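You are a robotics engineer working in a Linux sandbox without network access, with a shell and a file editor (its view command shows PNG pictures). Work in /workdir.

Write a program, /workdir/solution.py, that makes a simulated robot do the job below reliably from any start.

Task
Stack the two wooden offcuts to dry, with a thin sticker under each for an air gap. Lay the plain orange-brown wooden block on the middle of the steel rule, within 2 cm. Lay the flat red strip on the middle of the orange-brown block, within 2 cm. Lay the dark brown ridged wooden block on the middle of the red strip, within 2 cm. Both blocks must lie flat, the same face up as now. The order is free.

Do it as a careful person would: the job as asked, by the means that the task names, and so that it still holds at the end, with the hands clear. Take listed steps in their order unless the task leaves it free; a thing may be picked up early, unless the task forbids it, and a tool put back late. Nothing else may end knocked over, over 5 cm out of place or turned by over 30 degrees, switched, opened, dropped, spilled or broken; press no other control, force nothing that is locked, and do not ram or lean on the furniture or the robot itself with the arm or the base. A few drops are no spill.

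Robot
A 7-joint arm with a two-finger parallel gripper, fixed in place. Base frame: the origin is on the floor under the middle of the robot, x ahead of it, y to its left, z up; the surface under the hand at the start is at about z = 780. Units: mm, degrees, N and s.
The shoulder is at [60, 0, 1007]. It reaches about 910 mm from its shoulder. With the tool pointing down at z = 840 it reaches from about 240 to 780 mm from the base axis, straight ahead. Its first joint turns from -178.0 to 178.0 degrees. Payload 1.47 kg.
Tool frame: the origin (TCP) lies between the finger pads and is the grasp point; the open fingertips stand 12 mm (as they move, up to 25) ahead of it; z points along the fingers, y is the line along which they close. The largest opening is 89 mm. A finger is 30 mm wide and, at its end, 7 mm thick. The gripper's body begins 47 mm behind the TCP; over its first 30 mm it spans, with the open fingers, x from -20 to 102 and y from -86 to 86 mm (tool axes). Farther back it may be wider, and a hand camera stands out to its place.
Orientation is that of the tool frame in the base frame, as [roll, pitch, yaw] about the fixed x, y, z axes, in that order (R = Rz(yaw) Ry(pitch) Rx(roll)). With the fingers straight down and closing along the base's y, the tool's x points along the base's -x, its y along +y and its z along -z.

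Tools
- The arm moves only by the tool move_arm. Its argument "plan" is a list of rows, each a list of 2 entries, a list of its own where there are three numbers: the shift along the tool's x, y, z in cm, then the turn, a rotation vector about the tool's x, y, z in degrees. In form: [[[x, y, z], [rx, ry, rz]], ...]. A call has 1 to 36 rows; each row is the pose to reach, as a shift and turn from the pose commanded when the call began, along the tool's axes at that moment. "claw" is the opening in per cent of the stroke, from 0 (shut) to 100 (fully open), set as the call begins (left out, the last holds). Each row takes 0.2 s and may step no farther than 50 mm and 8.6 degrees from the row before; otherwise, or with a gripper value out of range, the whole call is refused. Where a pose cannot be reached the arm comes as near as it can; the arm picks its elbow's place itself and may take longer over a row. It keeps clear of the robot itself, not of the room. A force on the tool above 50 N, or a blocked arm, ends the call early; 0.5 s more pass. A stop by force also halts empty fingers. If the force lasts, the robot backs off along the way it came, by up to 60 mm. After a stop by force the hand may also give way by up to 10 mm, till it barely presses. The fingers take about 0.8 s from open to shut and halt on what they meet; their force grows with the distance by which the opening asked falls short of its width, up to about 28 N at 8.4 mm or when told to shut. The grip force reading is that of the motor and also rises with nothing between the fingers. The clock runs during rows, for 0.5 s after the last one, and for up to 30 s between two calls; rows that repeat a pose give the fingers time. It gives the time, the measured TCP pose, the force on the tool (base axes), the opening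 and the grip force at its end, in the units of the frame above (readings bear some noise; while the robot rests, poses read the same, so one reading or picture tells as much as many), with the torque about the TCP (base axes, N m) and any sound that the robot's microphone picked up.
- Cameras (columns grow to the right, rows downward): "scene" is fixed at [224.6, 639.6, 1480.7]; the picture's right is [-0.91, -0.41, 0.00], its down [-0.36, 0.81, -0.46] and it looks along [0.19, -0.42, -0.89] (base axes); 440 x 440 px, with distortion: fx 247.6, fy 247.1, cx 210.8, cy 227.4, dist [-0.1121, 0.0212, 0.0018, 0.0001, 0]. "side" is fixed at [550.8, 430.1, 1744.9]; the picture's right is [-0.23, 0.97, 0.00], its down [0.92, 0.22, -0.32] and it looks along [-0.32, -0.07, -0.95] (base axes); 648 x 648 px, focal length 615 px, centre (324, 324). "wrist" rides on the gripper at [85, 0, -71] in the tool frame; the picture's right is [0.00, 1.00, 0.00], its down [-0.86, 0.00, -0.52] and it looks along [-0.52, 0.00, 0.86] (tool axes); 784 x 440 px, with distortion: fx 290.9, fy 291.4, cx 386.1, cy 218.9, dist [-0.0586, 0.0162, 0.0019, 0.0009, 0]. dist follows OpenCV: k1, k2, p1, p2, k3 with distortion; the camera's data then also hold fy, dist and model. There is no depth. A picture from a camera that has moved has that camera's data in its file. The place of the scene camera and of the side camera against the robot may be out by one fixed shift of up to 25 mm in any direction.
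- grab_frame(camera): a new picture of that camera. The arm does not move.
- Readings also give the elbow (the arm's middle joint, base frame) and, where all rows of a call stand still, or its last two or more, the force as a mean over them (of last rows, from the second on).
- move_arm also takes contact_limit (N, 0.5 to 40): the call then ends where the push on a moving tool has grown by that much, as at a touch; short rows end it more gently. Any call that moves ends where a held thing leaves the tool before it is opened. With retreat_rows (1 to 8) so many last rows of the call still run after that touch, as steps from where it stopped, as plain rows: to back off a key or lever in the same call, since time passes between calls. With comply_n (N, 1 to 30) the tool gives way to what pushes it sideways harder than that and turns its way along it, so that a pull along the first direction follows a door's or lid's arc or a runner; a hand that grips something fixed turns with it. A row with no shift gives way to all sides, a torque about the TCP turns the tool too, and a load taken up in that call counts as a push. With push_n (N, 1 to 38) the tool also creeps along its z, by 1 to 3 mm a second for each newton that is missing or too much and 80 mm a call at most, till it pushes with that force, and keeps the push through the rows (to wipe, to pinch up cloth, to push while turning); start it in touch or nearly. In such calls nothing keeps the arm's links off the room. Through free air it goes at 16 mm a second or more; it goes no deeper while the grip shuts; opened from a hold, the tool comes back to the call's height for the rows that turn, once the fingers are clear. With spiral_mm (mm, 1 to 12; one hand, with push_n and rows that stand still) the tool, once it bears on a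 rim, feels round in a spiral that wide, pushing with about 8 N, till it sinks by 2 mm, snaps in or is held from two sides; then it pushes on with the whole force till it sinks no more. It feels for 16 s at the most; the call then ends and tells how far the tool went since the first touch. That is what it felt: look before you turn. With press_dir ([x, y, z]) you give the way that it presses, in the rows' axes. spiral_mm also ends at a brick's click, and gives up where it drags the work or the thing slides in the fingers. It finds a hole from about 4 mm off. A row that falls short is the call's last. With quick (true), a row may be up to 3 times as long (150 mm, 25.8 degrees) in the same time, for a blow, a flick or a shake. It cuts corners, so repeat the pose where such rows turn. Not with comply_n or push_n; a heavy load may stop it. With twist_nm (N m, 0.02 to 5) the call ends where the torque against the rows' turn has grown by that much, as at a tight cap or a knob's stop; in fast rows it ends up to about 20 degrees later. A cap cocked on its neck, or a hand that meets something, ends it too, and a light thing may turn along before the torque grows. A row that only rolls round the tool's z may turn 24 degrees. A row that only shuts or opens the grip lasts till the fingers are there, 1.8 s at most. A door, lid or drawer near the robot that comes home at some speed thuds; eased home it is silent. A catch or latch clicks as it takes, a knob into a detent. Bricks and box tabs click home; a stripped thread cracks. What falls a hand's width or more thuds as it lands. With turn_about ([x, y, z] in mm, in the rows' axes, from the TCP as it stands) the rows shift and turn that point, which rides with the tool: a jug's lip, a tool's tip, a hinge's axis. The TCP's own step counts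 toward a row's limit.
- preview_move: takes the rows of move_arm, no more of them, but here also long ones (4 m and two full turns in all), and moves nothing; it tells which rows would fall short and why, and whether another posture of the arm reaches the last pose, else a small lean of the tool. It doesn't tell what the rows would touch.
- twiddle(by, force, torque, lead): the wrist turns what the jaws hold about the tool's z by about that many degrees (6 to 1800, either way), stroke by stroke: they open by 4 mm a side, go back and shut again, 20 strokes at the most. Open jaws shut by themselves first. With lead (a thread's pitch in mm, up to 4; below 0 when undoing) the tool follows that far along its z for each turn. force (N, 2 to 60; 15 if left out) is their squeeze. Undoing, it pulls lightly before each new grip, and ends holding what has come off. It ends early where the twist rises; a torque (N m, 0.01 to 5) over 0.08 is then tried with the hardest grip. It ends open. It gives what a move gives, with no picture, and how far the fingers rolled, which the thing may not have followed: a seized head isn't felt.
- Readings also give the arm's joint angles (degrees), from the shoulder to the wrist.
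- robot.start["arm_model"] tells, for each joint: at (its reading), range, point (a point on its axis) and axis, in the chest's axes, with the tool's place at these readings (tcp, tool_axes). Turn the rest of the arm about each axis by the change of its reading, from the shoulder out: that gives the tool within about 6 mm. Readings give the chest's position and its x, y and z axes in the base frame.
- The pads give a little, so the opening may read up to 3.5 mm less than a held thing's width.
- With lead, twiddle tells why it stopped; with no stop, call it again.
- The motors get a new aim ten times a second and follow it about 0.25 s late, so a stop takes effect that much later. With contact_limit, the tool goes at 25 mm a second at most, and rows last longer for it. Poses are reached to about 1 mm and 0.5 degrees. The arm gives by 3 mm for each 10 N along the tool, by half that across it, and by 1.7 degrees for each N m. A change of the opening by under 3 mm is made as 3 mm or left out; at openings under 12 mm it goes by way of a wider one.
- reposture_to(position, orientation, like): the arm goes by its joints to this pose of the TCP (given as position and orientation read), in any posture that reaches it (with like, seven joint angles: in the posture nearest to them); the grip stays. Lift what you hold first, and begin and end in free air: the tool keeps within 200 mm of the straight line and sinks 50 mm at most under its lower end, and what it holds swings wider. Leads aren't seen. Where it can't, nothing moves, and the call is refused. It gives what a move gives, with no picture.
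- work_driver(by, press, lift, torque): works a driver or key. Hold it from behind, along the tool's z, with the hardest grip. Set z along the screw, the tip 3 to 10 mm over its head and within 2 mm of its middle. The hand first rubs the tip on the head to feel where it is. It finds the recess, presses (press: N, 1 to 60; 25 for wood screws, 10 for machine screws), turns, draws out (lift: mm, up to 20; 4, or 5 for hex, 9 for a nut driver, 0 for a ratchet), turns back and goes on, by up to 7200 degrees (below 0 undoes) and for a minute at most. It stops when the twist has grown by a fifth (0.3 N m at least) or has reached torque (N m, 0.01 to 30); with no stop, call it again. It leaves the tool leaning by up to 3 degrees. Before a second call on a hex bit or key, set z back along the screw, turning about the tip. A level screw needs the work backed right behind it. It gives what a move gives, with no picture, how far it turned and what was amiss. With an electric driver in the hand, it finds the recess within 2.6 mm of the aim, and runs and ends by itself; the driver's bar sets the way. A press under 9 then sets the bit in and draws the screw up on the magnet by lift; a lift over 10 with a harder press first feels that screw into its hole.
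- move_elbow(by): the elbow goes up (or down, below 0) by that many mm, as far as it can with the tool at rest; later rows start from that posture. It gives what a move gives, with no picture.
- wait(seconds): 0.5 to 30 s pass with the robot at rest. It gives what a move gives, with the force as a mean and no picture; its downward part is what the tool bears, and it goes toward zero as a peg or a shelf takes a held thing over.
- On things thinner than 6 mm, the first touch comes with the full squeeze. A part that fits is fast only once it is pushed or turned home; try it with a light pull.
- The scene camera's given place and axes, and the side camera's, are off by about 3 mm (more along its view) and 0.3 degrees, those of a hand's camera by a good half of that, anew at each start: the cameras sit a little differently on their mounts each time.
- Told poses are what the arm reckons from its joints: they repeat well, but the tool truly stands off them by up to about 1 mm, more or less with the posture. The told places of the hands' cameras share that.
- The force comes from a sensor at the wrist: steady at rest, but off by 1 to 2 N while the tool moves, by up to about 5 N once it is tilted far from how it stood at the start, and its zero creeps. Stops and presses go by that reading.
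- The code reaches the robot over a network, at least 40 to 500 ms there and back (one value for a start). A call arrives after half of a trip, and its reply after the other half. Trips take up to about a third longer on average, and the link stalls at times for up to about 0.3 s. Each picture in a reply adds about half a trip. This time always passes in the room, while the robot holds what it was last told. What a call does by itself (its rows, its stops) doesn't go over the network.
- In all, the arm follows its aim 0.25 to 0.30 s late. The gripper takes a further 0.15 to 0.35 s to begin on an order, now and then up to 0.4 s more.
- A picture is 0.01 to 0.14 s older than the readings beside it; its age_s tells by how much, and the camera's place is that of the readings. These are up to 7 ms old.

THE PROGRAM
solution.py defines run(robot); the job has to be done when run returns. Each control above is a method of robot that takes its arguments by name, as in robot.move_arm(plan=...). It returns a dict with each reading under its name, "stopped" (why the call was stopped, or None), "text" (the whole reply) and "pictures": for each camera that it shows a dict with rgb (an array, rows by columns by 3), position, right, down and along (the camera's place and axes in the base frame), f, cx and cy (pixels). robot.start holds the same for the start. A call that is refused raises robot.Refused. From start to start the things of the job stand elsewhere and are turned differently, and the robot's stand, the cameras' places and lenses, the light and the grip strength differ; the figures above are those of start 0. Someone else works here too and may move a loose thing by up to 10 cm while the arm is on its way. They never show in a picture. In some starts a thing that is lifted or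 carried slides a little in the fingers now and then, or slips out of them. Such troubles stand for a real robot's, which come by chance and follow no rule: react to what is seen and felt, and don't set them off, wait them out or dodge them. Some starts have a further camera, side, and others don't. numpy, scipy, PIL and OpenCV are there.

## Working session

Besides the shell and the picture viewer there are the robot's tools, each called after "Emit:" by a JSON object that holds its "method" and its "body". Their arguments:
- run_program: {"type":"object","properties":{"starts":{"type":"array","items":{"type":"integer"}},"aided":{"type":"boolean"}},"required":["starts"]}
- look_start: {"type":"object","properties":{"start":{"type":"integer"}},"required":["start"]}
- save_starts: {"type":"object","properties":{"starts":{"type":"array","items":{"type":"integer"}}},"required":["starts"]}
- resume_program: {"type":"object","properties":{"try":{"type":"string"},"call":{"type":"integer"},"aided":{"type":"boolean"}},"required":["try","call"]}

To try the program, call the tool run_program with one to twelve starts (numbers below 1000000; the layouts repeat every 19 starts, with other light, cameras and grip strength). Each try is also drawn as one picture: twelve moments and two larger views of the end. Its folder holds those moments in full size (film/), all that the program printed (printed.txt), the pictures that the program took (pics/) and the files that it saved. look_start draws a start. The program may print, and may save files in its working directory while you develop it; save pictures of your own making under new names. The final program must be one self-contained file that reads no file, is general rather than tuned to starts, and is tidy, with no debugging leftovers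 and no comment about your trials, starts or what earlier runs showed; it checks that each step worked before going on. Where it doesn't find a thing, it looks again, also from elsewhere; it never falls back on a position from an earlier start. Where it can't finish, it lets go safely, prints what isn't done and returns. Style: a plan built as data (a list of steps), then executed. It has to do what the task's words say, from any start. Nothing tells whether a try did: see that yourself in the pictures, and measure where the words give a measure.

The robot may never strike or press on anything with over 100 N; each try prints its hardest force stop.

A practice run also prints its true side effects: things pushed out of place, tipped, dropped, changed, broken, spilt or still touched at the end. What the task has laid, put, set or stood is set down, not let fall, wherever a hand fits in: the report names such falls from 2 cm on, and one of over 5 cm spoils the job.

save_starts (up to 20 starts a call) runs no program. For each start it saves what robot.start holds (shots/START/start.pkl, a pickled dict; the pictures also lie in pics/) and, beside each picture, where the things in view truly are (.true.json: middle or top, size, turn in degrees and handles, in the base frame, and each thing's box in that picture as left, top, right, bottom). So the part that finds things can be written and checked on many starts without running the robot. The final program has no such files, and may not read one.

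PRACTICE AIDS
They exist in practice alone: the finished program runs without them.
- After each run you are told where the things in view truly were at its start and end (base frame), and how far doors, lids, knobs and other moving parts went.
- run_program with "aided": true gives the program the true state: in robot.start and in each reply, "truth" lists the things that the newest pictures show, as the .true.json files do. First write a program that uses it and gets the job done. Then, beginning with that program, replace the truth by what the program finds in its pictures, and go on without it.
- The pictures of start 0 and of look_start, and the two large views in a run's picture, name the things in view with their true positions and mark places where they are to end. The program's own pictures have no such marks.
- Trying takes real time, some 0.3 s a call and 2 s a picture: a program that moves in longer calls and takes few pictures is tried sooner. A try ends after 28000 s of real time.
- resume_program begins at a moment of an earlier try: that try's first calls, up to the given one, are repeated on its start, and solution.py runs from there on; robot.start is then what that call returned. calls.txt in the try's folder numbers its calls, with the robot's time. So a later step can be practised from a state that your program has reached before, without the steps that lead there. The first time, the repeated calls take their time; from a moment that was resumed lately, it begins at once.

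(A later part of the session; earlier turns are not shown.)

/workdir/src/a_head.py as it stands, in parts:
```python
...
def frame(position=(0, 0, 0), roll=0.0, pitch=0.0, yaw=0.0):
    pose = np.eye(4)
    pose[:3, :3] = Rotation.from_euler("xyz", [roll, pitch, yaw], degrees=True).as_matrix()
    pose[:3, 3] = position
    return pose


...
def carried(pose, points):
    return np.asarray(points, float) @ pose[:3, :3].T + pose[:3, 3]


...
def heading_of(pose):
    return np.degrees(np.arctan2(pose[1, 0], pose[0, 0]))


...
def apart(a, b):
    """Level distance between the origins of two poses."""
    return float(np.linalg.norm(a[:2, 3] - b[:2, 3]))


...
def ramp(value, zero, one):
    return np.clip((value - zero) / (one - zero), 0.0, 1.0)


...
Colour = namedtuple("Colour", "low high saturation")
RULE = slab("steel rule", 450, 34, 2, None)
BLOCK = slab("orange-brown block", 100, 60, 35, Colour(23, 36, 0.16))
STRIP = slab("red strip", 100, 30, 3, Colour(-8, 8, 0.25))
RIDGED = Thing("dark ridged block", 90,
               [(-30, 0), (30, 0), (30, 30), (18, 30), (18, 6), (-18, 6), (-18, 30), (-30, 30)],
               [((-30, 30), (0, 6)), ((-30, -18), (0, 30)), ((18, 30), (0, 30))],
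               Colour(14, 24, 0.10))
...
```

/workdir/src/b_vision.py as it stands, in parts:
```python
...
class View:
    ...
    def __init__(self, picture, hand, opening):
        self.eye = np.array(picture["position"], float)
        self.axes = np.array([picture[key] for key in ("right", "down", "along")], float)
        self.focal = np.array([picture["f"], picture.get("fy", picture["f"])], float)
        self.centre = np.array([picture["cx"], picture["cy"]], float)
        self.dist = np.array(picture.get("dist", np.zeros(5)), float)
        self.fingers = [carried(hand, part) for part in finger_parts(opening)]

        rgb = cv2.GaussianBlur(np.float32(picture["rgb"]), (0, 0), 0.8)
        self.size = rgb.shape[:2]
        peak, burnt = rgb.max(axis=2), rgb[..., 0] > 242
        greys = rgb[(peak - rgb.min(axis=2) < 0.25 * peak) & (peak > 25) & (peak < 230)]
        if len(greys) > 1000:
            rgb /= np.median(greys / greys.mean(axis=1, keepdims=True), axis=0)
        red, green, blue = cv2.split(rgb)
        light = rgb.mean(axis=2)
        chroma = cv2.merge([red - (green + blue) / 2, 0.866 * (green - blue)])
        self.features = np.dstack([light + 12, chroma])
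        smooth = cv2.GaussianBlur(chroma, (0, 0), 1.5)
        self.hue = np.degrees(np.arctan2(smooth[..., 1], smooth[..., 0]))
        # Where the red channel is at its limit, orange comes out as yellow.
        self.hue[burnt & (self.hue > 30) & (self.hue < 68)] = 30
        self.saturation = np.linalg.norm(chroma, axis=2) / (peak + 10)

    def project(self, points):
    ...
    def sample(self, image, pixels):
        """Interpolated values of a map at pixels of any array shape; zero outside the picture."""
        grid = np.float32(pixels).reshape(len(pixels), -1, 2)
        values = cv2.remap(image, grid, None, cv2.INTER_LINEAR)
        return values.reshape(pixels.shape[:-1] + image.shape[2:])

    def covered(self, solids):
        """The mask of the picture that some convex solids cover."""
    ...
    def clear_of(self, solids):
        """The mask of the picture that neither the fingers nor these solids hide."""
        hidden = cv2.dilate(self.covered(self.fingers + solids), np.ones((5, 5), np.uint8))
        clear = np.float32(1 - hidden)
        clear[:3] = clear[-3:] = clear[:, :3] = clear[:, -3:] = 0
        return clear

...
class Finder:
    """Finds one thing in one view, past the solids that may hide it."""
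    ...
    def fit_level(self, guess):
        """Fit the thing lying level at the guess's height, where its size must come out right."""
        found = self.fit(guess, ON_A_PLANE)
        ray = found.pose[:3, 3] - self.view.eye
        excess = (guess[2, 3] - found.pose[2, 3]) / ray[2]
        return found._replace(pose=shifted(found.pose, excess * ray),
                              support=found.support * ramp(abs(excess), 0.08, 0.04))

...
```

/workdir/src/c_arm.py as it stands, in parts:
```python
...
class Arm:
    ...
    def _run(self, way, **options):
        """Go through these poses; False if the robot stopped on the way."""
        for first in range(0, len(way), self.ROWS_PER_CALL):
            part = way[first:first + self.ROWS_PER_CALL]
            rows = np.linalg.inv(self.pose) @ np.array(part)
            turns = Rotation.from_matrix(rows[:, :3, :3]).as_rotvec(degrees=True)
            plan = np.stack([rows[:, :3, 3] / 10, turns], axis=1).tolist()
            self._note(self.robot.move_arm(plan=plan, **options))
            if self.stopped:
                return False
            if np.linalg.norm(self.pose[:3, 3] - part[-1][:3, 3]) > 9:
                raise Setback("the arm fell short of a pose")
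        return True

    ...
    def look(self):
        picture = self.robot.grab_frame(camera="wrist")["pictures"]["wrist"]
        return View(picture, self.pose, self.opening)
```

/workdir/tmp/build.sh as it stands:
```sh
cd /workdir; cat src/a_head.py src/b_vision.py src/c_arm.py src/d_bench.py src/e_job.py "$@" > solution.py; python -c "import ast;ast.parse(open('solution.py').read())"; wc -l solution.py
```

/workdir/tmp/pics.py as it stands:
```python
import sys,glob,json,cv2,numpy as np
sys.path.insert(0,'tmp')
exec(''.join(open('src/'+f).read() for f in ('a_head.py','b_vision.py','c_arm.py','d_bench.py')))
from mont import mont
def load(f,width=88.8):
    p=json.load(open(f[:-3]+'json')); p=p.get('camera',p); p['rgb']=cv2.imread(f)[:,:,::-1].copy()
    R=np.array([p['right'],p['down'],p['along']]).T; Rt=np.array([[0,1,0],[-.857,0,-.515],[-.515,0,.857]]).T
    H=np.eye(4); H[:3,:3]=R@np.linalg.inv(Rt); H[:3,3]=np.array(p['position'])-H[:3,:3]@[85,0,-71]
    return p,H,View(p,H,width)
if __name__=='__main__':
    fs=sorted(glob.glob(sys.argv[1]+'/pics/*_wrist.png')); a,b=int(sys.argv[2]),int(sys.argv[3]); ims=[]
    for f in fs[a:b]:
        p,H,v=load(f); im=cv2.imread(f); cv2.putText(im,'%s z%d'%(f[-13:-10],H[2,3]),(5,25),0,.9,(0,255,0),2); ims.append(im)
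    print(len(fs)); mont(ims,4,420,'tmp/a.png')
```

View /workdir/tmp/a.png

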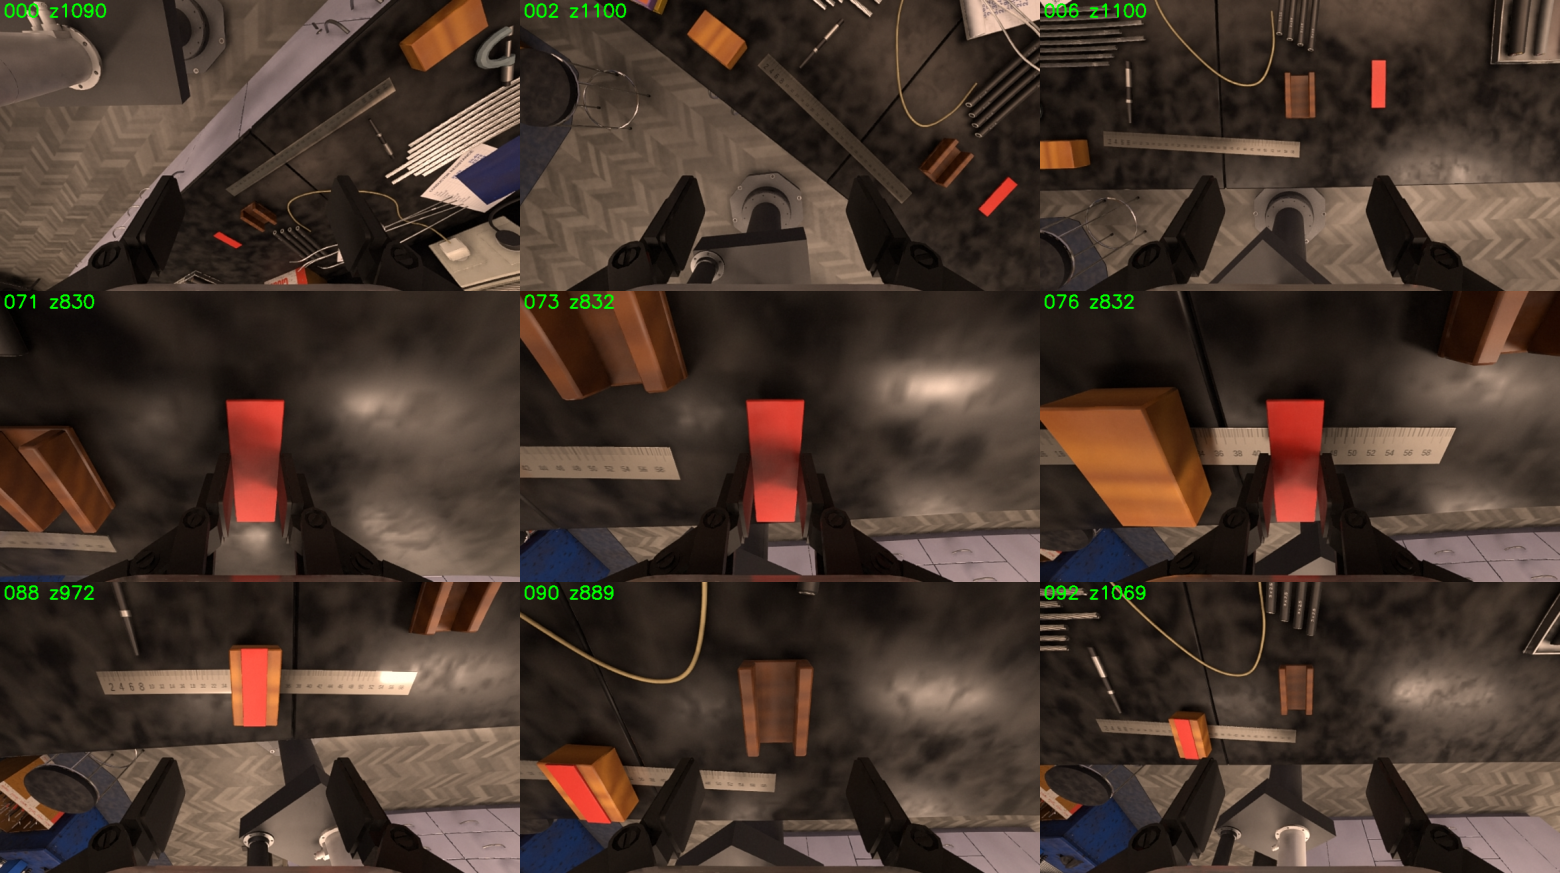

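```bash
cd /workdir && cat > tmp/wb_data.py <<'E'
import sys,glob,json,pickle,cv2,numpy as np
sys.path.insert(0,'tmp')
from pics import *
NM={'wooden block':BLOCK,'tag stand':RIDGED,'insulation strip':STRIP,'steel rule':RULE}
def layout(n):
    out={}
    for d in [n%19]+[k for k in range(100,160) if k%19==n%19]:
        for f in glob.glob(f'shots/{d}/pics/*.true.json')+glob.glob(f'shots/{d}/*.true.json'):
            t=json.load(open(f)); t=t if isinstance(t,list) else t.get('things',t)
            for o in t:
                if o['name'] in NM: out[o['name']]=frame((*o['centre'][:2],780),yaw=o['yaw'])
    return out
if __name__=='__main__':
    rows=[]
    class Any(Finder):
        def __init__(s,v,t):
            s.view,s.thing=v,t; s.clear=v.clear_of([]); s.behind=v.covered([])
            lo,hi=(-20,15) if t is STRIP else (5,50)
            s.like=np.float32(ramp(v.hue,lo-10,lo)*ramp(v.hue,hi+10,hi)*ramp(v.saturation,.05,.1))
    import copy
    for d in sorted(glob.glob('runs/01[79]_*')+glob.glob('runs/02[389]_*')+glob.glob('runs/033_*')):
        n=int(d.split('start')[1]); L=layout(n)
        for f in sorted(glob.glob(d+'/pics/*_wrist.png')):
            p,H,v=load(f)
            if H[2,3]<845: continue
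            for name,pose in L.items():
                t=NM[name]
                if t is RULE: continue
                t2=copy.copy(t); t2.colour=Colour(-100,100,.1)
                px=v.project(carried(pose,t.inner_points))
                if not((px>0).all() and (px<[784,440]).all()): continue
                fd=Any(v,t2); s=fd.fit_level(pose)
                if s.support>.75 and s.shown>.8 and apart(s.pose,pose)<8:
                    px=v.project(carried(s.pose,t.inner_points)); px=np.int32(px[v.sample(fd.clear,px)>.9])
                    rows.append(dict(f=f,n=n,name=name,pose=s.pose,px=px,z=H[2,3]))
    pickle.dump(rows,open('tmp/wb.pkl','wb')); print(len(rows))
E
time python tmp/wb_data.py
```

```text
529
real	7m50.751s
user	7m33.667s
sys	0m4.826s
```

```bash
cd /workdir && cat > tmp/wb_ev.py <<'E'
import pickle,cv2,numpy as np,collections
rows=pickle.load(open('tmp/wb.pkl','rb'))
def wb_none(rgb): return np.ones(3)
def wb_old(rgb):
    peak=rgb.max(2); g=rgb[(peak-rgb.min(2)<.25*peak)&(peak>25)&(peak<230)]
    return np.median(g/g.mean(1,keepdims=True),0) if len(g)>1000 else np.ones(3)
def wb_med(rgb):
    g=rgb[::3,::3].reshape(-1,3); peak=g.max(1); g=g[(peak>25)&(peak<230)]
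    return np.median(g/g.mean(1,keepdims=True),0)
def mk(th,it=2,lo=25):
    def f(rgb):
        g=rgb[::3,::3].reshape(-1,3); peak=g.max(1); g=g[(peak>lo)&(peak<230)]
        g=g/g.mean(1,keepdims=True); c=np.median(g,0)
        for _ in range(it):
            k=g[np.abs(g/c-1).max(1)<th]; c=np.median(k,0)
        return c
    return f
def part(a):
    def f(rgb): return mk(.12)(rgb)**a
    return f
W=dict(none=wb_none,old=wb_old,med=wb_med,ms12=mk(.12),ms06=mk(.06,4),ms12lo=mk(.12,2,15),p7=part(.7))
res=collections.defaultdict(list); cache={}
for r in rows:
    if r['f'] not in cache:
        cache.clear(); rgb=cv2.GaussianBlur(np.float32(cv2.imread(r['f'])[:,:,::-1]),(0,0),.8); cache[r['f']]=(rgb,{k:w(rgb) for k,w in W.items()})
    rgb,ws=cache[r['f']]; c=rgb[r['px'][:,1],r['px'][:,0]]
    if (c[:,0]>242).mean()>.3: continue
    for k,w in ws.items():
        d=c/w; h=np.degrees(np.arctan2(.866*(d[:,1]-d[:,2]),d[:,0]-(d[:,1]+d[:,2])/2))
        res[r['name'],k].append((np.median(h),r['n'],r['f'][-13:-10],w.round(2)))
for (name,k),v in sorted(res.items()):
    h=np.array([x[0] for x in v]); print('%-17s %-7s n%d starts %d'%(name,k,len(h),len({x[1] for x in v})),np.percentile(h,[0,2,10,50,90,98,100]).round(1),'sd %.2f'%h.std())
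for k in ('old','ms12'):
  for name in ('tag stand','wooden block'):
    v=sorted(res[name,k],key=lambda x:x[0]); print(k,name,[(round(float(a),1),b,c,d.tolist()) for a,b,c,d in v[:3]+v[-3:]])
E
python tmp/wb_ev.py
```

```text
insulation strip  med     n103 starts 51 [1.  1.6 2.1 2.3 2.9 3.9 4.9] sd 0.48
insulation strip  ms06    n103 starts 51 [1.  1.7 1.9 2.2 2.8 3.9 4.5] sd 0.46
insulation strip  ms12    n103 starts 51 [1.  1.6 2.  2.3 2.8 3.9 4.9] sd 0.47
insulation strip  ms12lo  n103 starts 51 [0.9 1.5 2.1 2.3 2.9 3.9 5. ] sd 0.49
insulation strip  none    n103 starts 51 [0.6 1.  1.4 2.4 3.8 4.9 5.5] sd 1.01
insulation strip  old     n103 starts 51 [1.9 2.  2.1 2.3 3.1 5.6 6.7] sd 0.85
insulation strip  p7      n103 starts 51 [1.7 1.8 1.9 2.4 3.  4.2 4.8] sd 0.53
tag stand         med     n405 starts 72 [17.5 19.3 19.8 20.7 22.6 23.2 23.7] sd 1.11
tag stand         ms06    n405 starts 72 [17.1 18.9 19.4 20.5 22.4 23.  23.7] sd 1.17
tag stand         ms12    n405 starts 72 [17.4 19.  19.6 20.6 22.5 23.2 23.7] sd 1.15
tag stand         ms12lo  n405 starts 72 [17.7 19.2 19.8 20.8 22.6 23.3 23.7] sd 1.13
tag stand         none    n405 starts 72 [14.8 17.1 18.4 20.7 23.2 24.7 25.7] sd 1.86
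tag stand         old     n405 starts 72 [17.4 19.  19.6 20.7 22.8 26.7 27.3] sd 1.65
tag stand         p7      n405 starts 72 [17.2 19.  19.5 20.7 22.4 23.2 23.4] sd 1.15
old tag stand [(17.4, 1057, '000', [1.0499999523162842, 1.0, 0.9599999785423279]), (18.4, 1010, '011', [0.9800000190734863, 0.9900000095367432, 1.0299999713897705]), (18.6, 1029, '007', [1.1200000047683716, 0.9700000286102295, 0.8999999761581421]), (27.2, 1066, '102', [1.1200000047683716, 0.9399999976158142, 0.9399999976158142]), (27.2, 1066, '107', [1.1299999952316284, 0.949999988079071, 0.9300000071525574]), (27.3, 1066, '112', [1.1200000047683716, 0.9399999976158142, 0.9399999976158142])]
old wooden block []
ms12 tag stand [(17.4, 1057, '000', [1.0499999523162842, 1.0, 0.9599999785423279]), (18.4, 1010, '011', [0.9800000190734863, 0.9900000095367432, 1.0299999713897705]), (18.6, 1042, '002', [0.9800000190734863, 0.9900000095367432, 1.0299999713897705]), (23.6, 1051, '002', [1.0199999809265137, 0.9900000095367432, 0.9900000095367432]), (23.7, 1035, '008', [1.059999942779541, 0.9900000095367432, 0.9399999976158142]), (23.7, 1032, '000', [1.0399999618530273, 0.9900000095367432, 0.9700000286102295])]
ms12 wooden block []
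```

```bash
cd /workdir && python - <<'E'
import sys; sys.path.insert(0,'tmp')
from wb_data import *
print({k:(v[:2,3],round(heading_of(v))) for k,v in layout(1066).items()})
for f in glob.glob('shots/2/pics/*.true.json')[:1]:
    t=json.load(open(f)); print([ (o['name'],o['centre']) for o in (t if isinstance(t,list) else t['things']) if 'block' in o['name']])
E
cat > tmp/wb_ev2.py <<'E'
import glob,cv2,numpy as np,collections,json
def mk(th,lo=25):
    def f(rgb):
        peak=rgb.max(2); g=rgb[(peak-rgb.min(2)<th*peak)&(peak>lo)&(peak<230)]
        return np.median(g/g.mean(1,keepdims=True),0) if len(g)>100 else np.ones(3)
    return f
W={'.25':mk(.25),'.35':mk(.35),'.42':mk(.42),'.5':mk(.5),'1':mk(1.01),'.42lo':mk(.42,15),'.5lo':mk(.5,15),'1lo':mk(1.01,15)}
res=collections.defaultdict(list); casts=[]
for d in sorted(glob.glob('runs/01[79]_*')+glob.glob('runs/02[389]_*')+glob.glob('runs/033_*')):
    fs=sorted(glob.glob(d+'/pics/*_wrist.png')); ws=[]
    for f in fs:
        rgb=cv2.GaussianBlur(np.float32(cv2.imread(f)[:,:,::-1]),(0,0),.8)[::3,::3]
        ws.append({k:w(rgb) for k,w in W.items()})
    ref=np.median([w['.5'] for w in ws],0); casts.append((round(float(1-ref.min()/ref.max()),2),d[-4:],ref.round(2).tolist()))
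    for f,w in zip(fs,ws):
        for k in W: res[k].append((float(np.abs(w[k]-ref).max()),f[5:18]+f[-14:-10]))
for k,v in res.items():
    e=np.array([a for a,_ in v]); print(k,len(e),np.percentile(e,[50,90,99,100]).round(3),[b for _,b in sorted(v)[-4:]])
print([(a,b,[round(x,2) for x in c]) for a,b,c in sorted(casts)[-8:]])
E
python tmp/wb_ev2.py
```

```text
{'wooden block': (array([ 20., 697.]), 45), 'steel rule': (array([252., 484.]), -49), 'insulation strip': (array([618., 290.]), 45), 'tag stand': (array([481., 392.]), 45)}
[('wooden block', [20.0, 697.0, 797.0])]
.25 2332 [0.005 0.015 0.127 0.215] ['033_start1066/121', '033_start1066/002', '033_start1066/064', '033_start1066/069']
.35 2332 [0.005 0.015 0.023 0.037] ['033_start1062/080', '023_start1033/106', '033_start1062/082', '019_start1013/088']
.42 2332 [0.005 0.015 0.024 0.041] ['033_start1062/080', '023_start1033/106', '019_start1013/088', '033_start1062/082']
.5 2332 [0.005 0.015 0.025 0.046] ['033_start1062/082', '019_start1013/088', '023_start1033/106', '033_start1062/080']
1 2332 [0.005 0.017 0.034 0.066] ['033_start1062/080', '023_start1033/104', '019_start1012/032', '019_start1012/029']
.42lo 2332 [0.005 0.014 0.023 0.045] ['033_start1071/114', '019_start1013/088', '033_start1062/082', '033_start1062/080']
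.5lo 2332 [0.005 0.015 0.026 0.052] ['033_start1071/114', '019_start1013/088', '033_start1062/082', '033_start1062/080']
1lo 2332 [0.005 0.016 0.034 0.06 ] ['019_start1012/032', '033_start1071/111', '019_start1012/029', '033_start1062/080']
[(0.11, '1025', [0.94, 1.02, 1.05]), (0.12, '1037', [1.06, 1.01, 0.93]), (0.12, '1048', [1.07, 1.0, 0.94]), (0.12, '1063', [0.93, 1.01, 1.06]), (0.14, '1028', [1.08, 0.99, 0.93]), (0.14, '1059', [0.92, 1.02, 1.06]), (0.21, '1029', [1.13, 0.97, 0.89]), (0.33, '1066', [1.21, 0.97, 0.81])]
```

```bash
cd /workdir && sed -i 's/greys = rgb\[(peak - rgb.min(axis=2) < 0.25 \* peak)/greys = rgb[(peak - rgb.min(axis=2) < 0.5 * peak)/' src/b_vision.py && grep -n "greys" src/b_vision.py && cat > tmp/wb_data2.py <<'E'
import sys,copy
sys.path.insert(0,'tmp')
from wb_data import *
from multiprocessing import Pool
cv2.setNumThreads(1)
class Any(Finder):
    def __init__(s,v,t):
        s.view,s.thing=v,t; s.clear=v.clear_of([]); s.behind=v.covered([])
        lo,hi=(-20,15) if t.thin else (5,55)
        s.like=np.float32(ramp(v.hue,lo-10,lo)*ramp(v.hue,hi+10,hi)*ramp(v.saturation,.05,.1))
def do(d):
    rows=[]; n=int(d.split('start')[1]); L=layout(n); L['wooden block']=L['wooden block']@frame(yaw=90)
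    for f in sorted(glob.glob(d+'/pics/*_wrist.png'))[1:]:
        j=json.load(open(f[:-3]+'json')); j=j.get('camera',j)
        if j['position'][2]<915 or 1020<j['position'][2]<1060: continue
        p,H,v=load(f)
        for name,pose in L.items():
            t=NM[name]
            if t is RULE: continue
            px=v.project(carried(pose,t.inner_points))
            if not((px>0).all() and (px<[784,440]).all()): continue
            t2=copy.copy(t); t2.colour=Colour(-100,100,.1)
            fd=Any(v,t2); s=fd.fit_level(pose)
            if s.support>.75 and s.shown>.8 and apart(s.pose,pose)<8:
                px=v.project(carried(s.pose,t.inner_points)); px=np.int32(px[v.sample(fd.clear,px)>.9])
                real=Finder(v,t).fit_level(pose)
                rows.append((name,n,f[-13:-10],float(np.median(v.hue[px[:,1],px[:,0]])),float(np.median(v.saturation[px[:,1],px[:,0]])),real.support))
    return rows
if __name__=='__main__':
    ds=sorted(glob.glob('runs/01[79]_*')+glob.glob('runs/02[389]_*')+glob.glob('runs/033_*'))
    rows=sum(Pool(2).map(do,ds),[]); pickle.dump(rows,open('tmp/wb2.pkl','wb'))
    for name in NM:
        r=[x for x in rows if x[0]==name]
        if not r: continue
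        a=np.array([x[3:] for x in r]); print(name,len(r),'starts',len({x[1] for x in r}))
        for i,k in enumerate(('hue','sat','support')): print('  ',k,np.percentile(a[:,i],[0,1,5,50,95,99,100]).round(2))
        print('   worst',[(x[1],x[2],round(x[3],1),round(x[4],2),round(x[5],2)) for x in sorted(r,key=lambda x:x[5])[:5]])
        print('   1066',[(x[2],round(x[3],1),round(x[5],2)) for x in r if x[1]==1066][:8])
E
time OMP_NUM_THREADS=1 OPENBLAS_NUM_THREADS=1 python tmp/wb_data2.py
```

```text
33:        greys = rgb[(peak - rgb.min(axis=2) < 0.5 * peak) & (peak > 25) & (peak < 230)]
34:        if len(greys) > 1000:
35:            rgb /= np.median(greys / greys.mean(axis=1, keepdims=True), axis=0)
wooden block 249 starts 72
   hue [23.66 24.76 25.52 27.42 29.7  30.55 30.98]
   sat [0.35 0.36 0.38 0.45 0.53 0.55 0.55]
   support [0.74 0.76 0.78 1.   1.   1.   1.  ]
   worst [(1010, '011', 25.9, 0.38, np.float64(0.74)), (1004, '005', 28.4, 0.5, np.float64(0.75)), (1021, '002', 28.1, 0.49, np.float64(0.75)), (1055, '011', 27.7, 0.51, np.float64(0.76)), (1019, '002', 27.2, 0.49, np.float64(0.76))]
   1066 [('002', 30.0, np.float64(0.98)), ('023', 31.0, np.float64(1.0)), ('036', 27.9, np.float64(1.0)), ('039', 28.3, np.float64(1.0))]
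tag stand 332 starts 72
   hue [18.52 18.79 19.5  20.48 22.87 23.36 23.67]
   sat [0.22 0.24 0.26 0.31 0.41 0.44 0.48]
   support [0.69 0.76 0.78 0.86 0.96 1.   1.  ]
   worst [(1029, '058', 20.7, 0.24, np.float64(0.69)), (1000, '002', 22.2, 0.35, np.float64(0.75)), (1023, '117', 20.1, 0.3, np.float64(0.75)), (1044, '061', 20.6, 0.27, np.float64(0.76)), (1011, '008', 23.3, 0.33, np.float64(0.76))]
   1066 [('002', 23.0, np.float64(0.97)), ('006', 22.0, np.float64(0.76)), ('010', 23.5, np.float64(0.91)), ('013', 22.8, np.float64(0.96)), ('016', 21.8, np.float64(0.81)), ('020', 23.2, np.float64(0.92)), ('026', 22.7, np.float64(0.83)), ('059', 23.4, np.float64(0.93))]
insulation strip 195 starts 72
   hue [0.35 0.63 1.05 2.03 2.79 3.52 4.11]
   sat [0.34 0.41 0.43 0.58 0.65 0.69 0.69]
   support [0.69 0.89 1.   1.   1.   1.   1.  ]
   worst [(1059, '002', 2.0, 0.65, np.float64(0.69)), (1026, '002', 2.1, 0.65, np.float64(0.79)), (1042, '002', 1.9, 0.59, np.float64(0.9)), (1009, '002', 1.9, 0.61, np.float64(0.97)), (1011, '002', 2.9, 0.59, np.float64(0.98))]
   1066 [('002', 1.9, np.float64(1.0)), ('006', 1.5, np.float64(1.0)), ('010', 2.3, np.float64(1.0)), ('013', 2.2, np.float64(1.0)), ('016', 2.1, np.float64(1.0)), ('020', 2.4, np.float64(1.0)), ('026', 1.3, np.float64(1.0)), ('030', 2.4, np.float64(1.0))]
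real	2m33.240s
user	4m21.386s
sys	0m4.400s
```

```bash
cd /workdir && python tmp/pics.py runs/033_start1068 2 26; cat runs/033_start1068/calls.txt | tr '\n' ';' | sed 's/ s / /g; s/move_arm/m/g; s/grab_frame/g/g'
```

```text
33
1 3.5 reposture_to;2 3.6 g;3 10.0 m;4 10.1 g;5 12.5 m;6 12.6 g;7 14.3 m;8 15.7 m;9 15.8 g;10 17.1 m;11 21.3 m;12 23.2 m;13 23.3 g;14 25.0 m;15 25.1 g;16 28.0 m;17 28.0 g;18 31.9 m;19 33.1 m;20 34.5 m;21 35.9 m;22 38.1 m;23 38.2 g;24 42.6 m;25 42.7 g;26 44.4 m;27 45.8 m;28 45.9 g;29 47.2 m;30 51.4 m;31 53.1 m;32 53.2 g;33 56.0 m;34 56.1 g;35 59.2 m;36 59.3 g;37 63.1 m;38 63.2 g;39 66.0 m;40 66.1 g;41 70.3 m;42 71.5 m;43 72.7 m;44 73.9 m;45 75.7 m;46 75.8 g;47 78.7 m;48 78.8 g;49 80.8 m;50 82.2 m;51 85.4 m;52 85.5 g;53 86.8 m;54 90.0 m;55 91.4 m;56 91.5 g;57 93.2 m;58 93.2 g;59 94.7 m;60 94.8 g;61 97.7 m;62 97.7 g;63 100.7 m;64 101.9 m;65 103.1 m;66 104.7 m;67 106.5 m;68 106.6 g;69 109.0 m;70 109.0 g;71 110.6 m;72 112.0 m;73 112.1 g;74 113.3 m;75 117.5 m;76 119.4 m;77 119.5 g;78 121.1 m;79 121.2 g;80 123.0 m;81 123.1 g;82 127.4 m;83 127.5 g;84 129.6 m;85 129.7 g;86 133.2 m;87 134.4 m;88 135.8 m;89 137.0 m;90 140.8 m;91 140.9 g;92 142.7 m;93 142.8 g;
```

View /workdir/tmp/a.png

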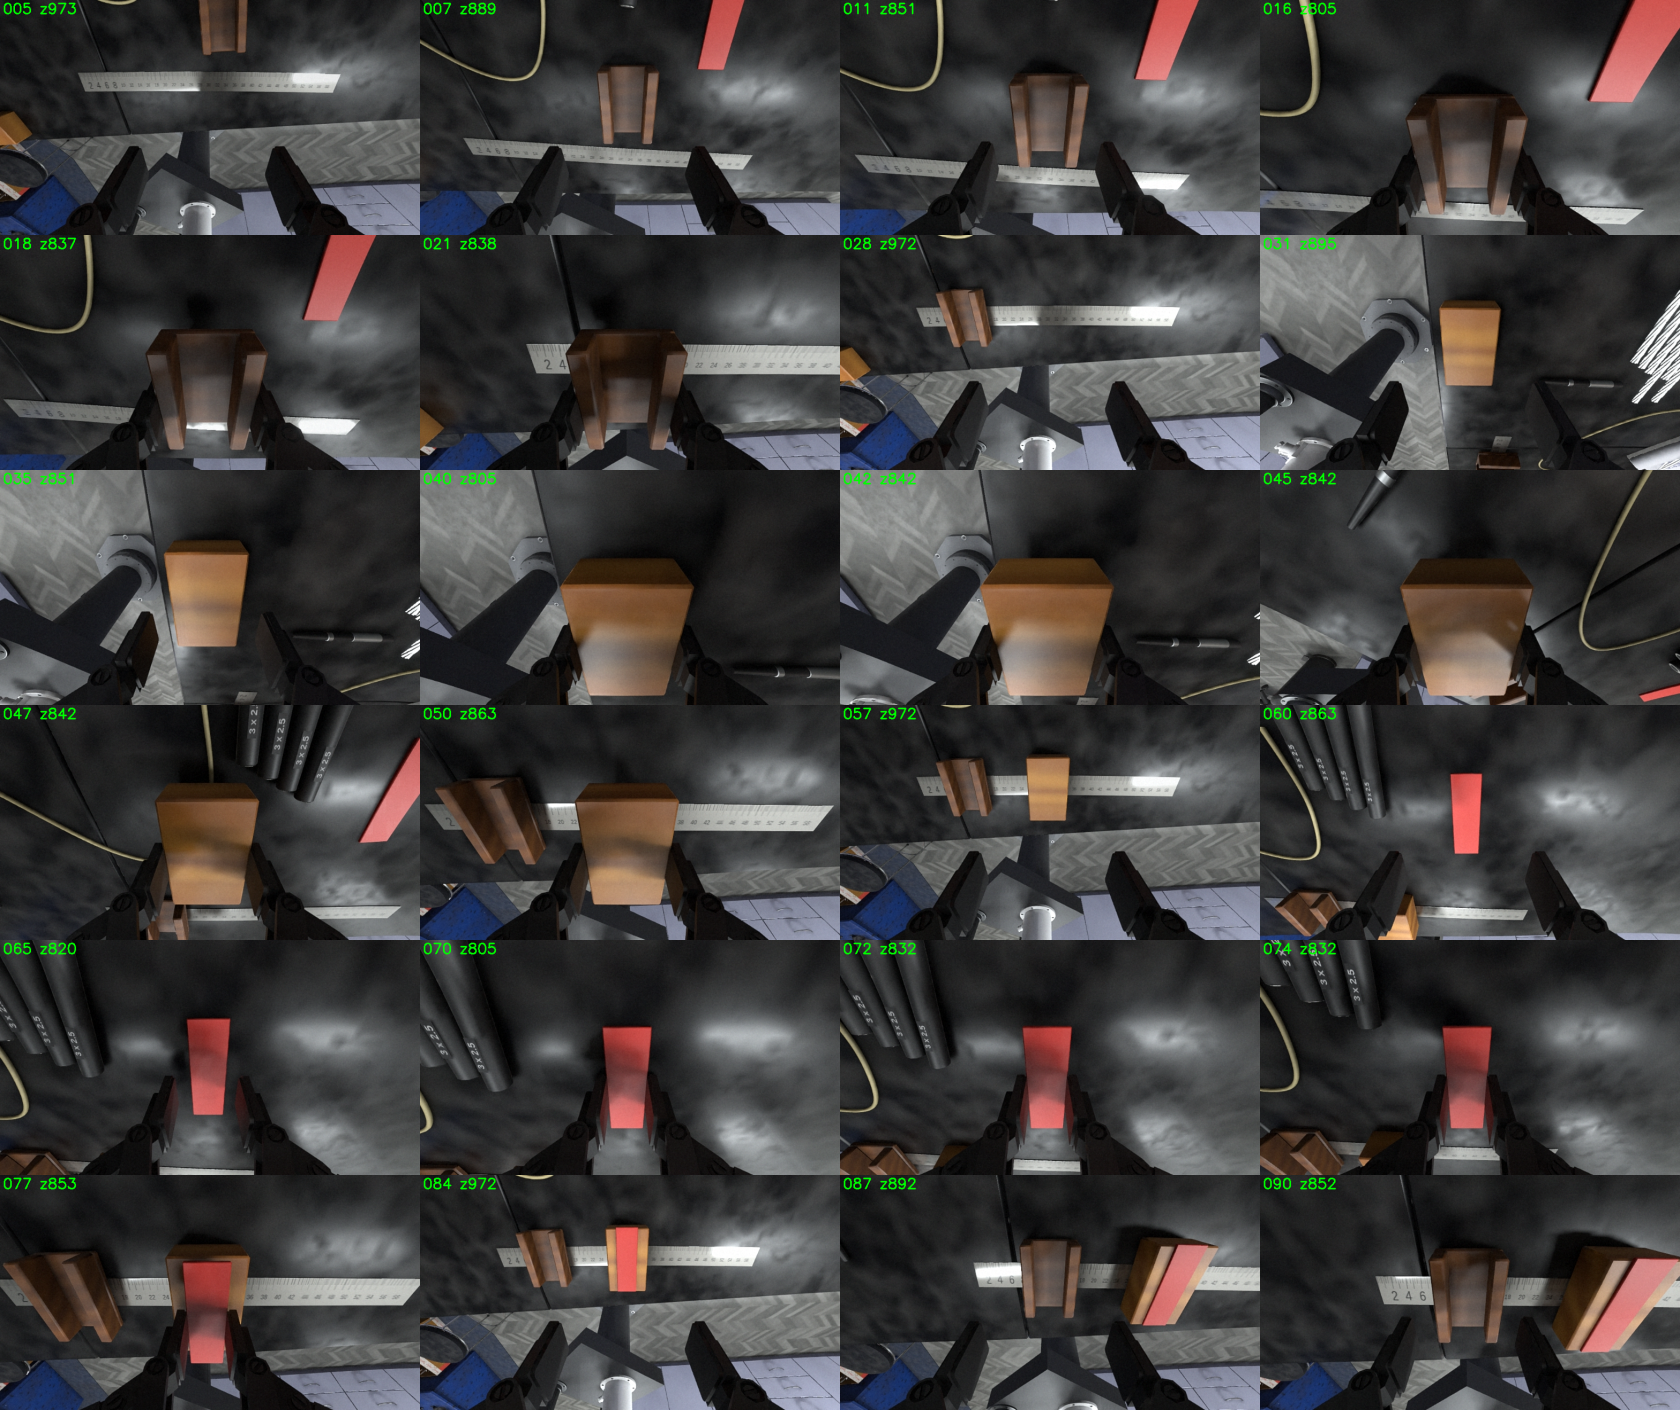

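Emit:
{"method": "save_starts", "body": {"starts": [200,201,202,203,204,205,206,207,208,209,210,211,212,213,214,215,216,217,218,219]}}

```text
shots/200: start.pkl, pics/000_scene.true.json, pics/000_wrist.true.json, pics/000_side.true.json
shots/201: start.pkl, pics/000_scene.true.json, pics/000_wrist.true.json, pics/000_side.true.json
shots/202: start.pkl, pics/000_scene.true.json, pics/000_wrist.true.json, pics/000_side.true.json
shots/203: start.pkl, pics/000_scene.true.json, pics/000_wrist.true.json, pics/000_side.true.json
shots/204: start.pkl, pics/000_scene.true.json, pics/000_wrist.true.json, pics/000_side.true.json
shots/205: start.pkl, pics/000_scene.true.json, pics/000_wrist.true.json, pics/000_side.true.json
shots/206: start.pkl, pics/000_scene.true.json, pics/000_wrist.true.json, pics/000_side.true.json
shots/207: start.pkl, pics/000_scene.true.json, pics/000_wrist.true.json, pics/000_side.true.json
shots/208: start.pkl, pics/000_scene.true.json, pics/000_wrist.true.json, pics/000_side.true.json
shots/209: start.pkl, pics/000_scene.true.json, pics/000_wrist.true.json, pics/000_side.true.json
shots/210: start.pkl, pics/000_scene.true.json, pics/000_wrist.true.json, pics/000_side.true.json
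shots/211: start.pkl, pics/000_scene.true.json, pics/000_wrist.true.json, pics/000_side.true.json
shots/212: start.pkl, pics/000_scene.true.json, pics/000_wrist.true.json, pics/000_side.true.json
shots/213: start.pkl, pics/000_scene.true.json, pics/000_wrist.true.json, pics/000_side.true.json
shots/214: start.pkl, pics/000_scene.true.json, pics/000_wrist.true.json, pics/000_side.true.json
shots/215: start.pkl, pics/000_scene.true.json, pics/000_wrist.true.json, pics/000_side.true.json
shots/216: start.pkl, pics/000_scene.true.json, pics/000_wrist.true.json, pics/000_side.true.json
shots/217: start.pkl, pics/000_scene.true.json, pics/000_wrist.true.json, pics/000_side.true.json
shots/218: start.pkl, pics/000_scene.true.json, pics/000_wrist.true.json, pics/000_side.true.json
shots/219: start.pkl, pics/000_scene.true.json, pics/000_wrist.true.json, pics/000_side.true.json
```

Emit:
{"method": "save_starts", "body": {"starts": [220,221,222,223,224,225,226,227,228,229,230,231,232,233,234,235,236,237,238,239]}}

```text
shots/220: start.pkl, pics/000_scene.true.json, pics/000_wrist.true.json, pics/000_side.true.json
shots/221: start.pkl, pics/000_scene.true.json, pics/000_wrist.true.json, pics/000_side.true.json
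shots/222: start.pkl, pics/000_scene.true.json, pics/000_wrist.true.json, pics/000_side.true.json
shots/223: start.pkl, pics/000_scene.true.json, pics/000_wrist.true.json, pics/000_side.true.json
shots/224: start.pkl, pics/000_scene.true.json, pics/000_wrist.true.json, pics/000_side.true.json
shots/225: start.pkl, pics/000_scene.true.json, pics/000_wrist.true.json, pics/000_side.true.json
shots/226: start.pkl, pics/000_scene.true.json, pics/000_wrist.true.json, pics/000_side.true.json
shots/227: start.pkl, pics/000_scene.true.json, pics/000_wrist.true.json, pics/000_side.true.json
shots/228: start.pkl, pics/000_scene.true.json, pics/000_wrist.true.json, pics/000_side.true.json
shots/229: start.pkl, pics/000_scene.true.json, pics/000_wrist.true.json, pics/000_side.true.json
shots/230: start.pkl, pics/000_scene.true.json, pics/000_wrist.true.json, pics/000_side.true.json
shots/231: start.pkl, pics/000_scene.true.json, pics/000_wrist.true.json, pics/000_side.true.json
shots/232: start.pkl, pics/000_scene.true.json, pics/000_wrist.true.json, pics/000_side.true.json
shots/233: start.pkl, pics/000_scene.true.json, pics/000_wrist.true.json, pics/000_side.true.json
shots/234: start.pkl, pics/000_scene.true.json, pics/000_wrist.true.json, pics/000_side.true.json
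shots/235: start.pkl, pics/000_scene.true.json, pics/000_wrist.true.json, pics/000_side.true.json
shots/236: start.pkl, pics/000_scene.true.json, pics/000_wrist.true.json, pics/000_side.true.json
shots/237: start.pkl, pics/000_scene.true.json, pics/000_wrist.true.json, pics/000_side.true.json
shots/238: start.pkl, pics/000_scene.true.json, pics/000_wrist.true.json, pics/000_side.true.json
shots/239: start.pkl, pics/000_scene.true.json, pics/000_wrist.true.json, pics/000_side.true.json
```

Emit:
{"method": "save_starts", "body": {"starts": [240,241,242,243,244,245,246,247,248,249,250,251,252,253,254,255,256,257,258,259]}}

```text
shots/240: start.pkl, pics/000_scene.true.json, pics/000_wrist.true.json, pics/000_side.true.json
shots/241: start.pkl, pics/000_scene.true.json, pics/000_wrist.true.json, pics/000_side.true.json
shots/242: start.pkl, pics/000_scene.true.json, pics/000_wrist.true.json, pics/000_side.true.json
shots/243: start.pkl, pics/000_scene.true.json, pics/000_wrist.true.json, pics/000_side.true.json
shots/244: start.pkl, pics/000_scene.true.json, pics/000_wrist.true.json, pics/000_side.true.json
shots/245: start.pkl, pics/000_scene.true.json, pics/000_wrist.true.json, pics/000_side.true.json
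shots/246: start.pkl, pics/000_scene.true.json, pics/000_wrist.true.json, pics/000_side.true.json
shots/247: start.pkl, pics/000_scene.true.json, pics/000_wrist.true.json, pics/000_side.true.json
shots/248: start.pkl, pics/000_scene.true.json, pics/000_wrist.true.json, pics/000_side.true.json
shots/249: start.pkl, pics/000_scene.true.json, pics/000_wrist.true.json, pics/000_side.true.json
shots/250: start.pkl, pics/000_scene.true.json, pics/000_wrist.true.json, pics/000_side.true.json
shots/251: start.pkl, pics/000_scene.true.json, pics/000_wrist.true.json, pics/000_side.true.json
shots/252: start.pkl, pics/000_scene.true.json, pics/000_wrist.true.json, pics/000_side.true.json
shots/253: start.pkl, pics/000_scene.true.json, pics/000_wrist.true.json, pics/000_side.true.json
shots/254: start.pkl, pics/000_scene.true.json, pics/000_wrist.true.json, pics/000_side.true.json
shots/255: start.pkl, pics/000_scene.true.json, pics/000_wrist.true.json, pics/000_side.true.json
shots/256: start.pkl, pics/000_scene.true.json, pics/000_wrist.true.json, pics/000_side.true.json
shots/257: start.pkl, pics/000_scene.true.json, pics/000_wrist.true.json, pics/000_side.true.json
shots/258: start.pkl, pics/000_scene.true.json, pics/000_wrist.true.json, pics/000_side.true.json
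shots/259: start.pkl, pics/000_scene.true.json, pics/000_wrist.true.json, pics/000_side.true.json
```

Emit:
{"method": "save_starts", "body": {"starts": [260,261,262,263,264,265,266,267,268,269,270,271,272,273,274,275,276,277,278,279]}}

```text
shots/260: start.pkl, pics/000_scene.true.json, pics/000_wrist.true.json, pics/000_side.true.json
shots/261: start.pkl, pics/000_scene.true.json, pics/000_wrist.true.json, pics/000_side.true.json
shots/262: start.pkl, pics/000_scene.true.json, pics/000_wrist.true.json, pics/000_side.true.json
shots/263: start.pkl, pics/000_scene.true.json, pics/000_wrist.true.json, pics/000_side.true.json
shots/264: start.pkl, pics/000_scene.true.json, pics/000_wrist.true.json, pics/000_side.true.json
shots/265: start.pkl, pics/000_scene.true.json, pics/000_wrist.true.json, pics/000_side.true.json
shots/266: start.pkl, pics/000_scene.true.json, pics/000_wrist.true.json, pics/000_side.true.json
shots/267: start.pkl, pics/000_scene.true.json, pics/000_wrist.true.json, pics/000_side.true.json
shots/268: start.pkl, pics/000_scene.true.json, pics/000_wrist.true.json, pics/000_side.true.json
shots/269: start.pkl, pics/000_scene.true.json, pics/000_wrist.true.json, pics/000_side.true.json
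shots/270: start.pkl, pics/000_scene.true.json, pics/000_wrist.true.json, pics/000_side.true.json
shots/271: start.pkl, pics/000_scene.true.json, pics/000_wrist.true.json, pics/000_side.true.json
shots/272: start.pkl, pics/000_scene.true.json, pics/000_wrist.true.json, pics/000_side.true.json
shots/273: start.pkl, pics/000_scene.true.json, pics/000_wrist.true.json, pics/000_side.true.json
shots/274: start.pkl, pics/000_scene.true.json, pics/000_wrist.true.json, pics/000_side.true.json
shots/275: start.pkl, pics/000_scene.true.json, pics/000_wrist.true.json, pics/000_side.true.json
shots/276: start.pkl, pics/000_scene.true.json, pics/000_wrist.true.json, pics/000_side.true.json
shots/277: start.pkl, pics/000_scene.true.json, pics/000_wrist.true.json, pics/000_side.true.json
shots/278: start.pkl, pics/000_scene.true.json, pics/000_wrist.true.json, pics/000_side.true.json
shots/279: start.pkl, pics/000_scene.true.json, pics/000_wrist.true.json, pics/000_side.true.json
```

Emit:
{"method": "save_starts", "body": {"starts": [280,281,282,283,284,285,286,287,288,289,290,291,292,293,294,295,296,297,298,299]}}

```text
shots/280: start.pkl, pics/000_scene.true.json, pics/000_wrist.true.json, pics/000_side.true.json
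shots/281: start.pkl, pics/000_scene.true.json, pics/000_wrist.true.json, pics/000_side.true.json
shots/282: start.pkl, pics/000_scene.true.json, pics/000_wrist.true.json, pics/000_side.true.json
shots/283: start.pkl, pics/000_scene.true.json, pics/000_wrist.true.json, pics/000_side.true.json
shots/284: start.pkl, pics/000_scene.true.json, pics/000_wrist.true.json, pics/000_side.true.json
shots/285: start.pkl, pics/000_scene.true.json, pics/000_wrist.true.json, pics/000_side.true.json
shots/286: start.pkl, pics/000_scene.true.json, pics/000_wrist.true.json, pics/000_side.true.json
shots/287: start.pkl, pics/000_scene.true.json, pics/000_wrist.true.json, pics/000_side.true.json
shots/288: start.pkl, pics/000_scene.true.json, pics/000_wrist.true.json, pics/000_side.true.json
shots/289: start.pkl, pics/000_scene.true.json, pics/000_wrist.true.json, pics/000_side.true.json
shots/290: start.pkl, pics/000_scene.true.json, pics/000_wrist.true.json, pics/000_side.true.json
shots/291: start.pkl, pics/000_scene.true.json, pics/000_wrist.true.json, pics/000_side.true.json
shots/292: start.pkl, pics/000_scene.true.json, pics/000_wrist.true.json, pics/000_side.true.json
shots/293: start.pkl, pics/000_scene.true.json, pics/000_wrist.true.json, pics/000_side.true.json
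shots/294: start.pkl, pics/000_scene.true.json, pics/000_wrist.true.json, pics/000_side.true.json
shots/295: start.pkl, pics/000_scene.true.json, pics/000_wrist.true.json, pics/000_side.true.json
shots/296: start.pkl, pics/000_scene.true.json, pics/000_wrist.true.json, pics/000_side.true.json
shots/297: start.pkl, pics/000_scene.true.json, pics/000_wrist.true.json, pics/000_side.true.json
shots/298: start.pkl, pics/000_scene.true.json, pics/000_wrist.true.json, pics/000_side.true.json
shots/299: start.pkl, pics/000_scene.true.json, pics/000_wrist.true.json, pics/000_side.true.json
```

```bash
cd /workdir && cat > tmp/extremes.py <<'E'
import glob,cv2,numpy as np,json,pickle
R=[]
for f in glob.glob('shots/*/pics/000_wrist.png')+glob.glob('runs/01[79]_*/pics/000_wrist.png')+glob.glob('runs/02[389]_*/pics/000_wrist.png')+glob.glob('runs/033_*/pics/000_wrist.png'):
    n=int(f.split('/')[1].split('start')[-1]); raw=np.float32(cv2.imread(f)[:,:,::-1]); rgb=cv2.GaussianBlur(raw,(0,0),.8)
    peak=rgb.max(2); g=rgb[(peak-rgb.min(2)<.5*peak)&(peak>25)&(peak<230)]; w=np.median(g/g.mean(1,keepdims=True),0)
    L=raw.mean(2); hp=L-cv2.GaussianBlur(L,(0,0),1.)
    noise=np.median(np.abs(hp))*1.48
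    sharp=np.percentile(np.abs(L-cv2.GaussianBlur(L,(0,0),1.)),99.5)/np.percentile(np.abs(L-cv2.GaussianBlur(L,(0,0),4.)),99.5)
    j=json.load(open(f[:-3]+'json')); j=j.get('camera',j)
    R.append(dict(n=n,warm=w[0]-w[2],green=w[1],mean=L.mean(),med=np.median(L),noise=noise,sharp=sharp,f=j['f'],az=np.degrees(np.arctan2(j['position'][1],j['position'][0]-60))))
print(len(R))
for k in ('warm','green','mean','med','noise','sharp','f','az'):
    v=sorted(R,key=lambda r:r[k]); print(k,'median %.2f'%v[len(v)//2][k],' lo',[(r['n'],round(float(r[k]),2)) for r in v[:5]],' hi',[(r['n'],round(float(r[k]),2)) for r in v[-5:]])
E
python tmp/extremes.py
```

```text
251
warm median 0.03  lo [(120, -0.2), (291, -0.14), (1063, -0.14), (1059, -0.11), (260, -0.11)]  hi [(1028, 0.16), (247, 0.17), (15, 0.19), (1029, 0.25), (1066, 0.4)]
green median 1.00  lo [(1066, 0.97), (1029, 0.98), (126, 0.98), (1005, 0.98), (274, 0.98)]  hi [(117, 1.02), (1040, 1.02), (108, 1.02), (223, 1.03), (284, 1.03)]
mean median 66.97  lo [(117, 44.88), (1033, 44.92), (1053, 48.43), (234, 49.96), (6, 51.64)]  hi [(273, 88.04), (140, 89.0), (3, 92.6), (153, 95.09), (214, 100.62)]
med median 54.00  lo [(211, 31.0), (249, 31.0), (202, 31.67), (117, 32.67), (17, 33.33)]  hi [(3, 88.5), (257, 89.0), (223, 90.33), (1069, 90.67), (214, 108.33)]
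noise median 1.23  lo [(117, 0.62), (249, 0.67), (1064, 0.68), (1002, 0.69), (296, 0.71)]  hi [(1041, 2.1), (222, 2.12), (1018, 2.12), (1009, 2.17), (1021, 2.23)]
sharp median 0.38  lo [(7, 0.23), (1064, 0.24), (295, 0.24), (1043, 0.25), (1047, 0.25)]  hi [(1041, 0.59), (1039, 0.6), (1001, 0.64), (204, 0.67), (269, 0.68)]
f median 290.90  lo [(219, 290.9), (3, 290.9), (256, 290.9), (248, 290.9), (251, 290.9)]  hi [(1070, 290.9), (1066, 290.9), (1062, 290.9), (1063, 290.9), (1067, 290.9)]
az median 53.68  lo [(101, -65.05), (1070, -58.31), (1051, -54.58), (1032, -43.38), (139, -42.97)]  hi [(292, 109.03), (254, 109.08), (261, 110.59), (1024, 110.97), (1071, 115.07)]
```

```bash
cd /workdir && sh tmp/build.sh && awk 'length>100' solution.py; cp solution.py tmp/solution_034.py; rm -rf src_bak_034; cp -r src src_bak_034; md5sum solution.py
```

```text
1207 solution.py
60b144616520d2ace207f92a573a8c1b  solution.py
```

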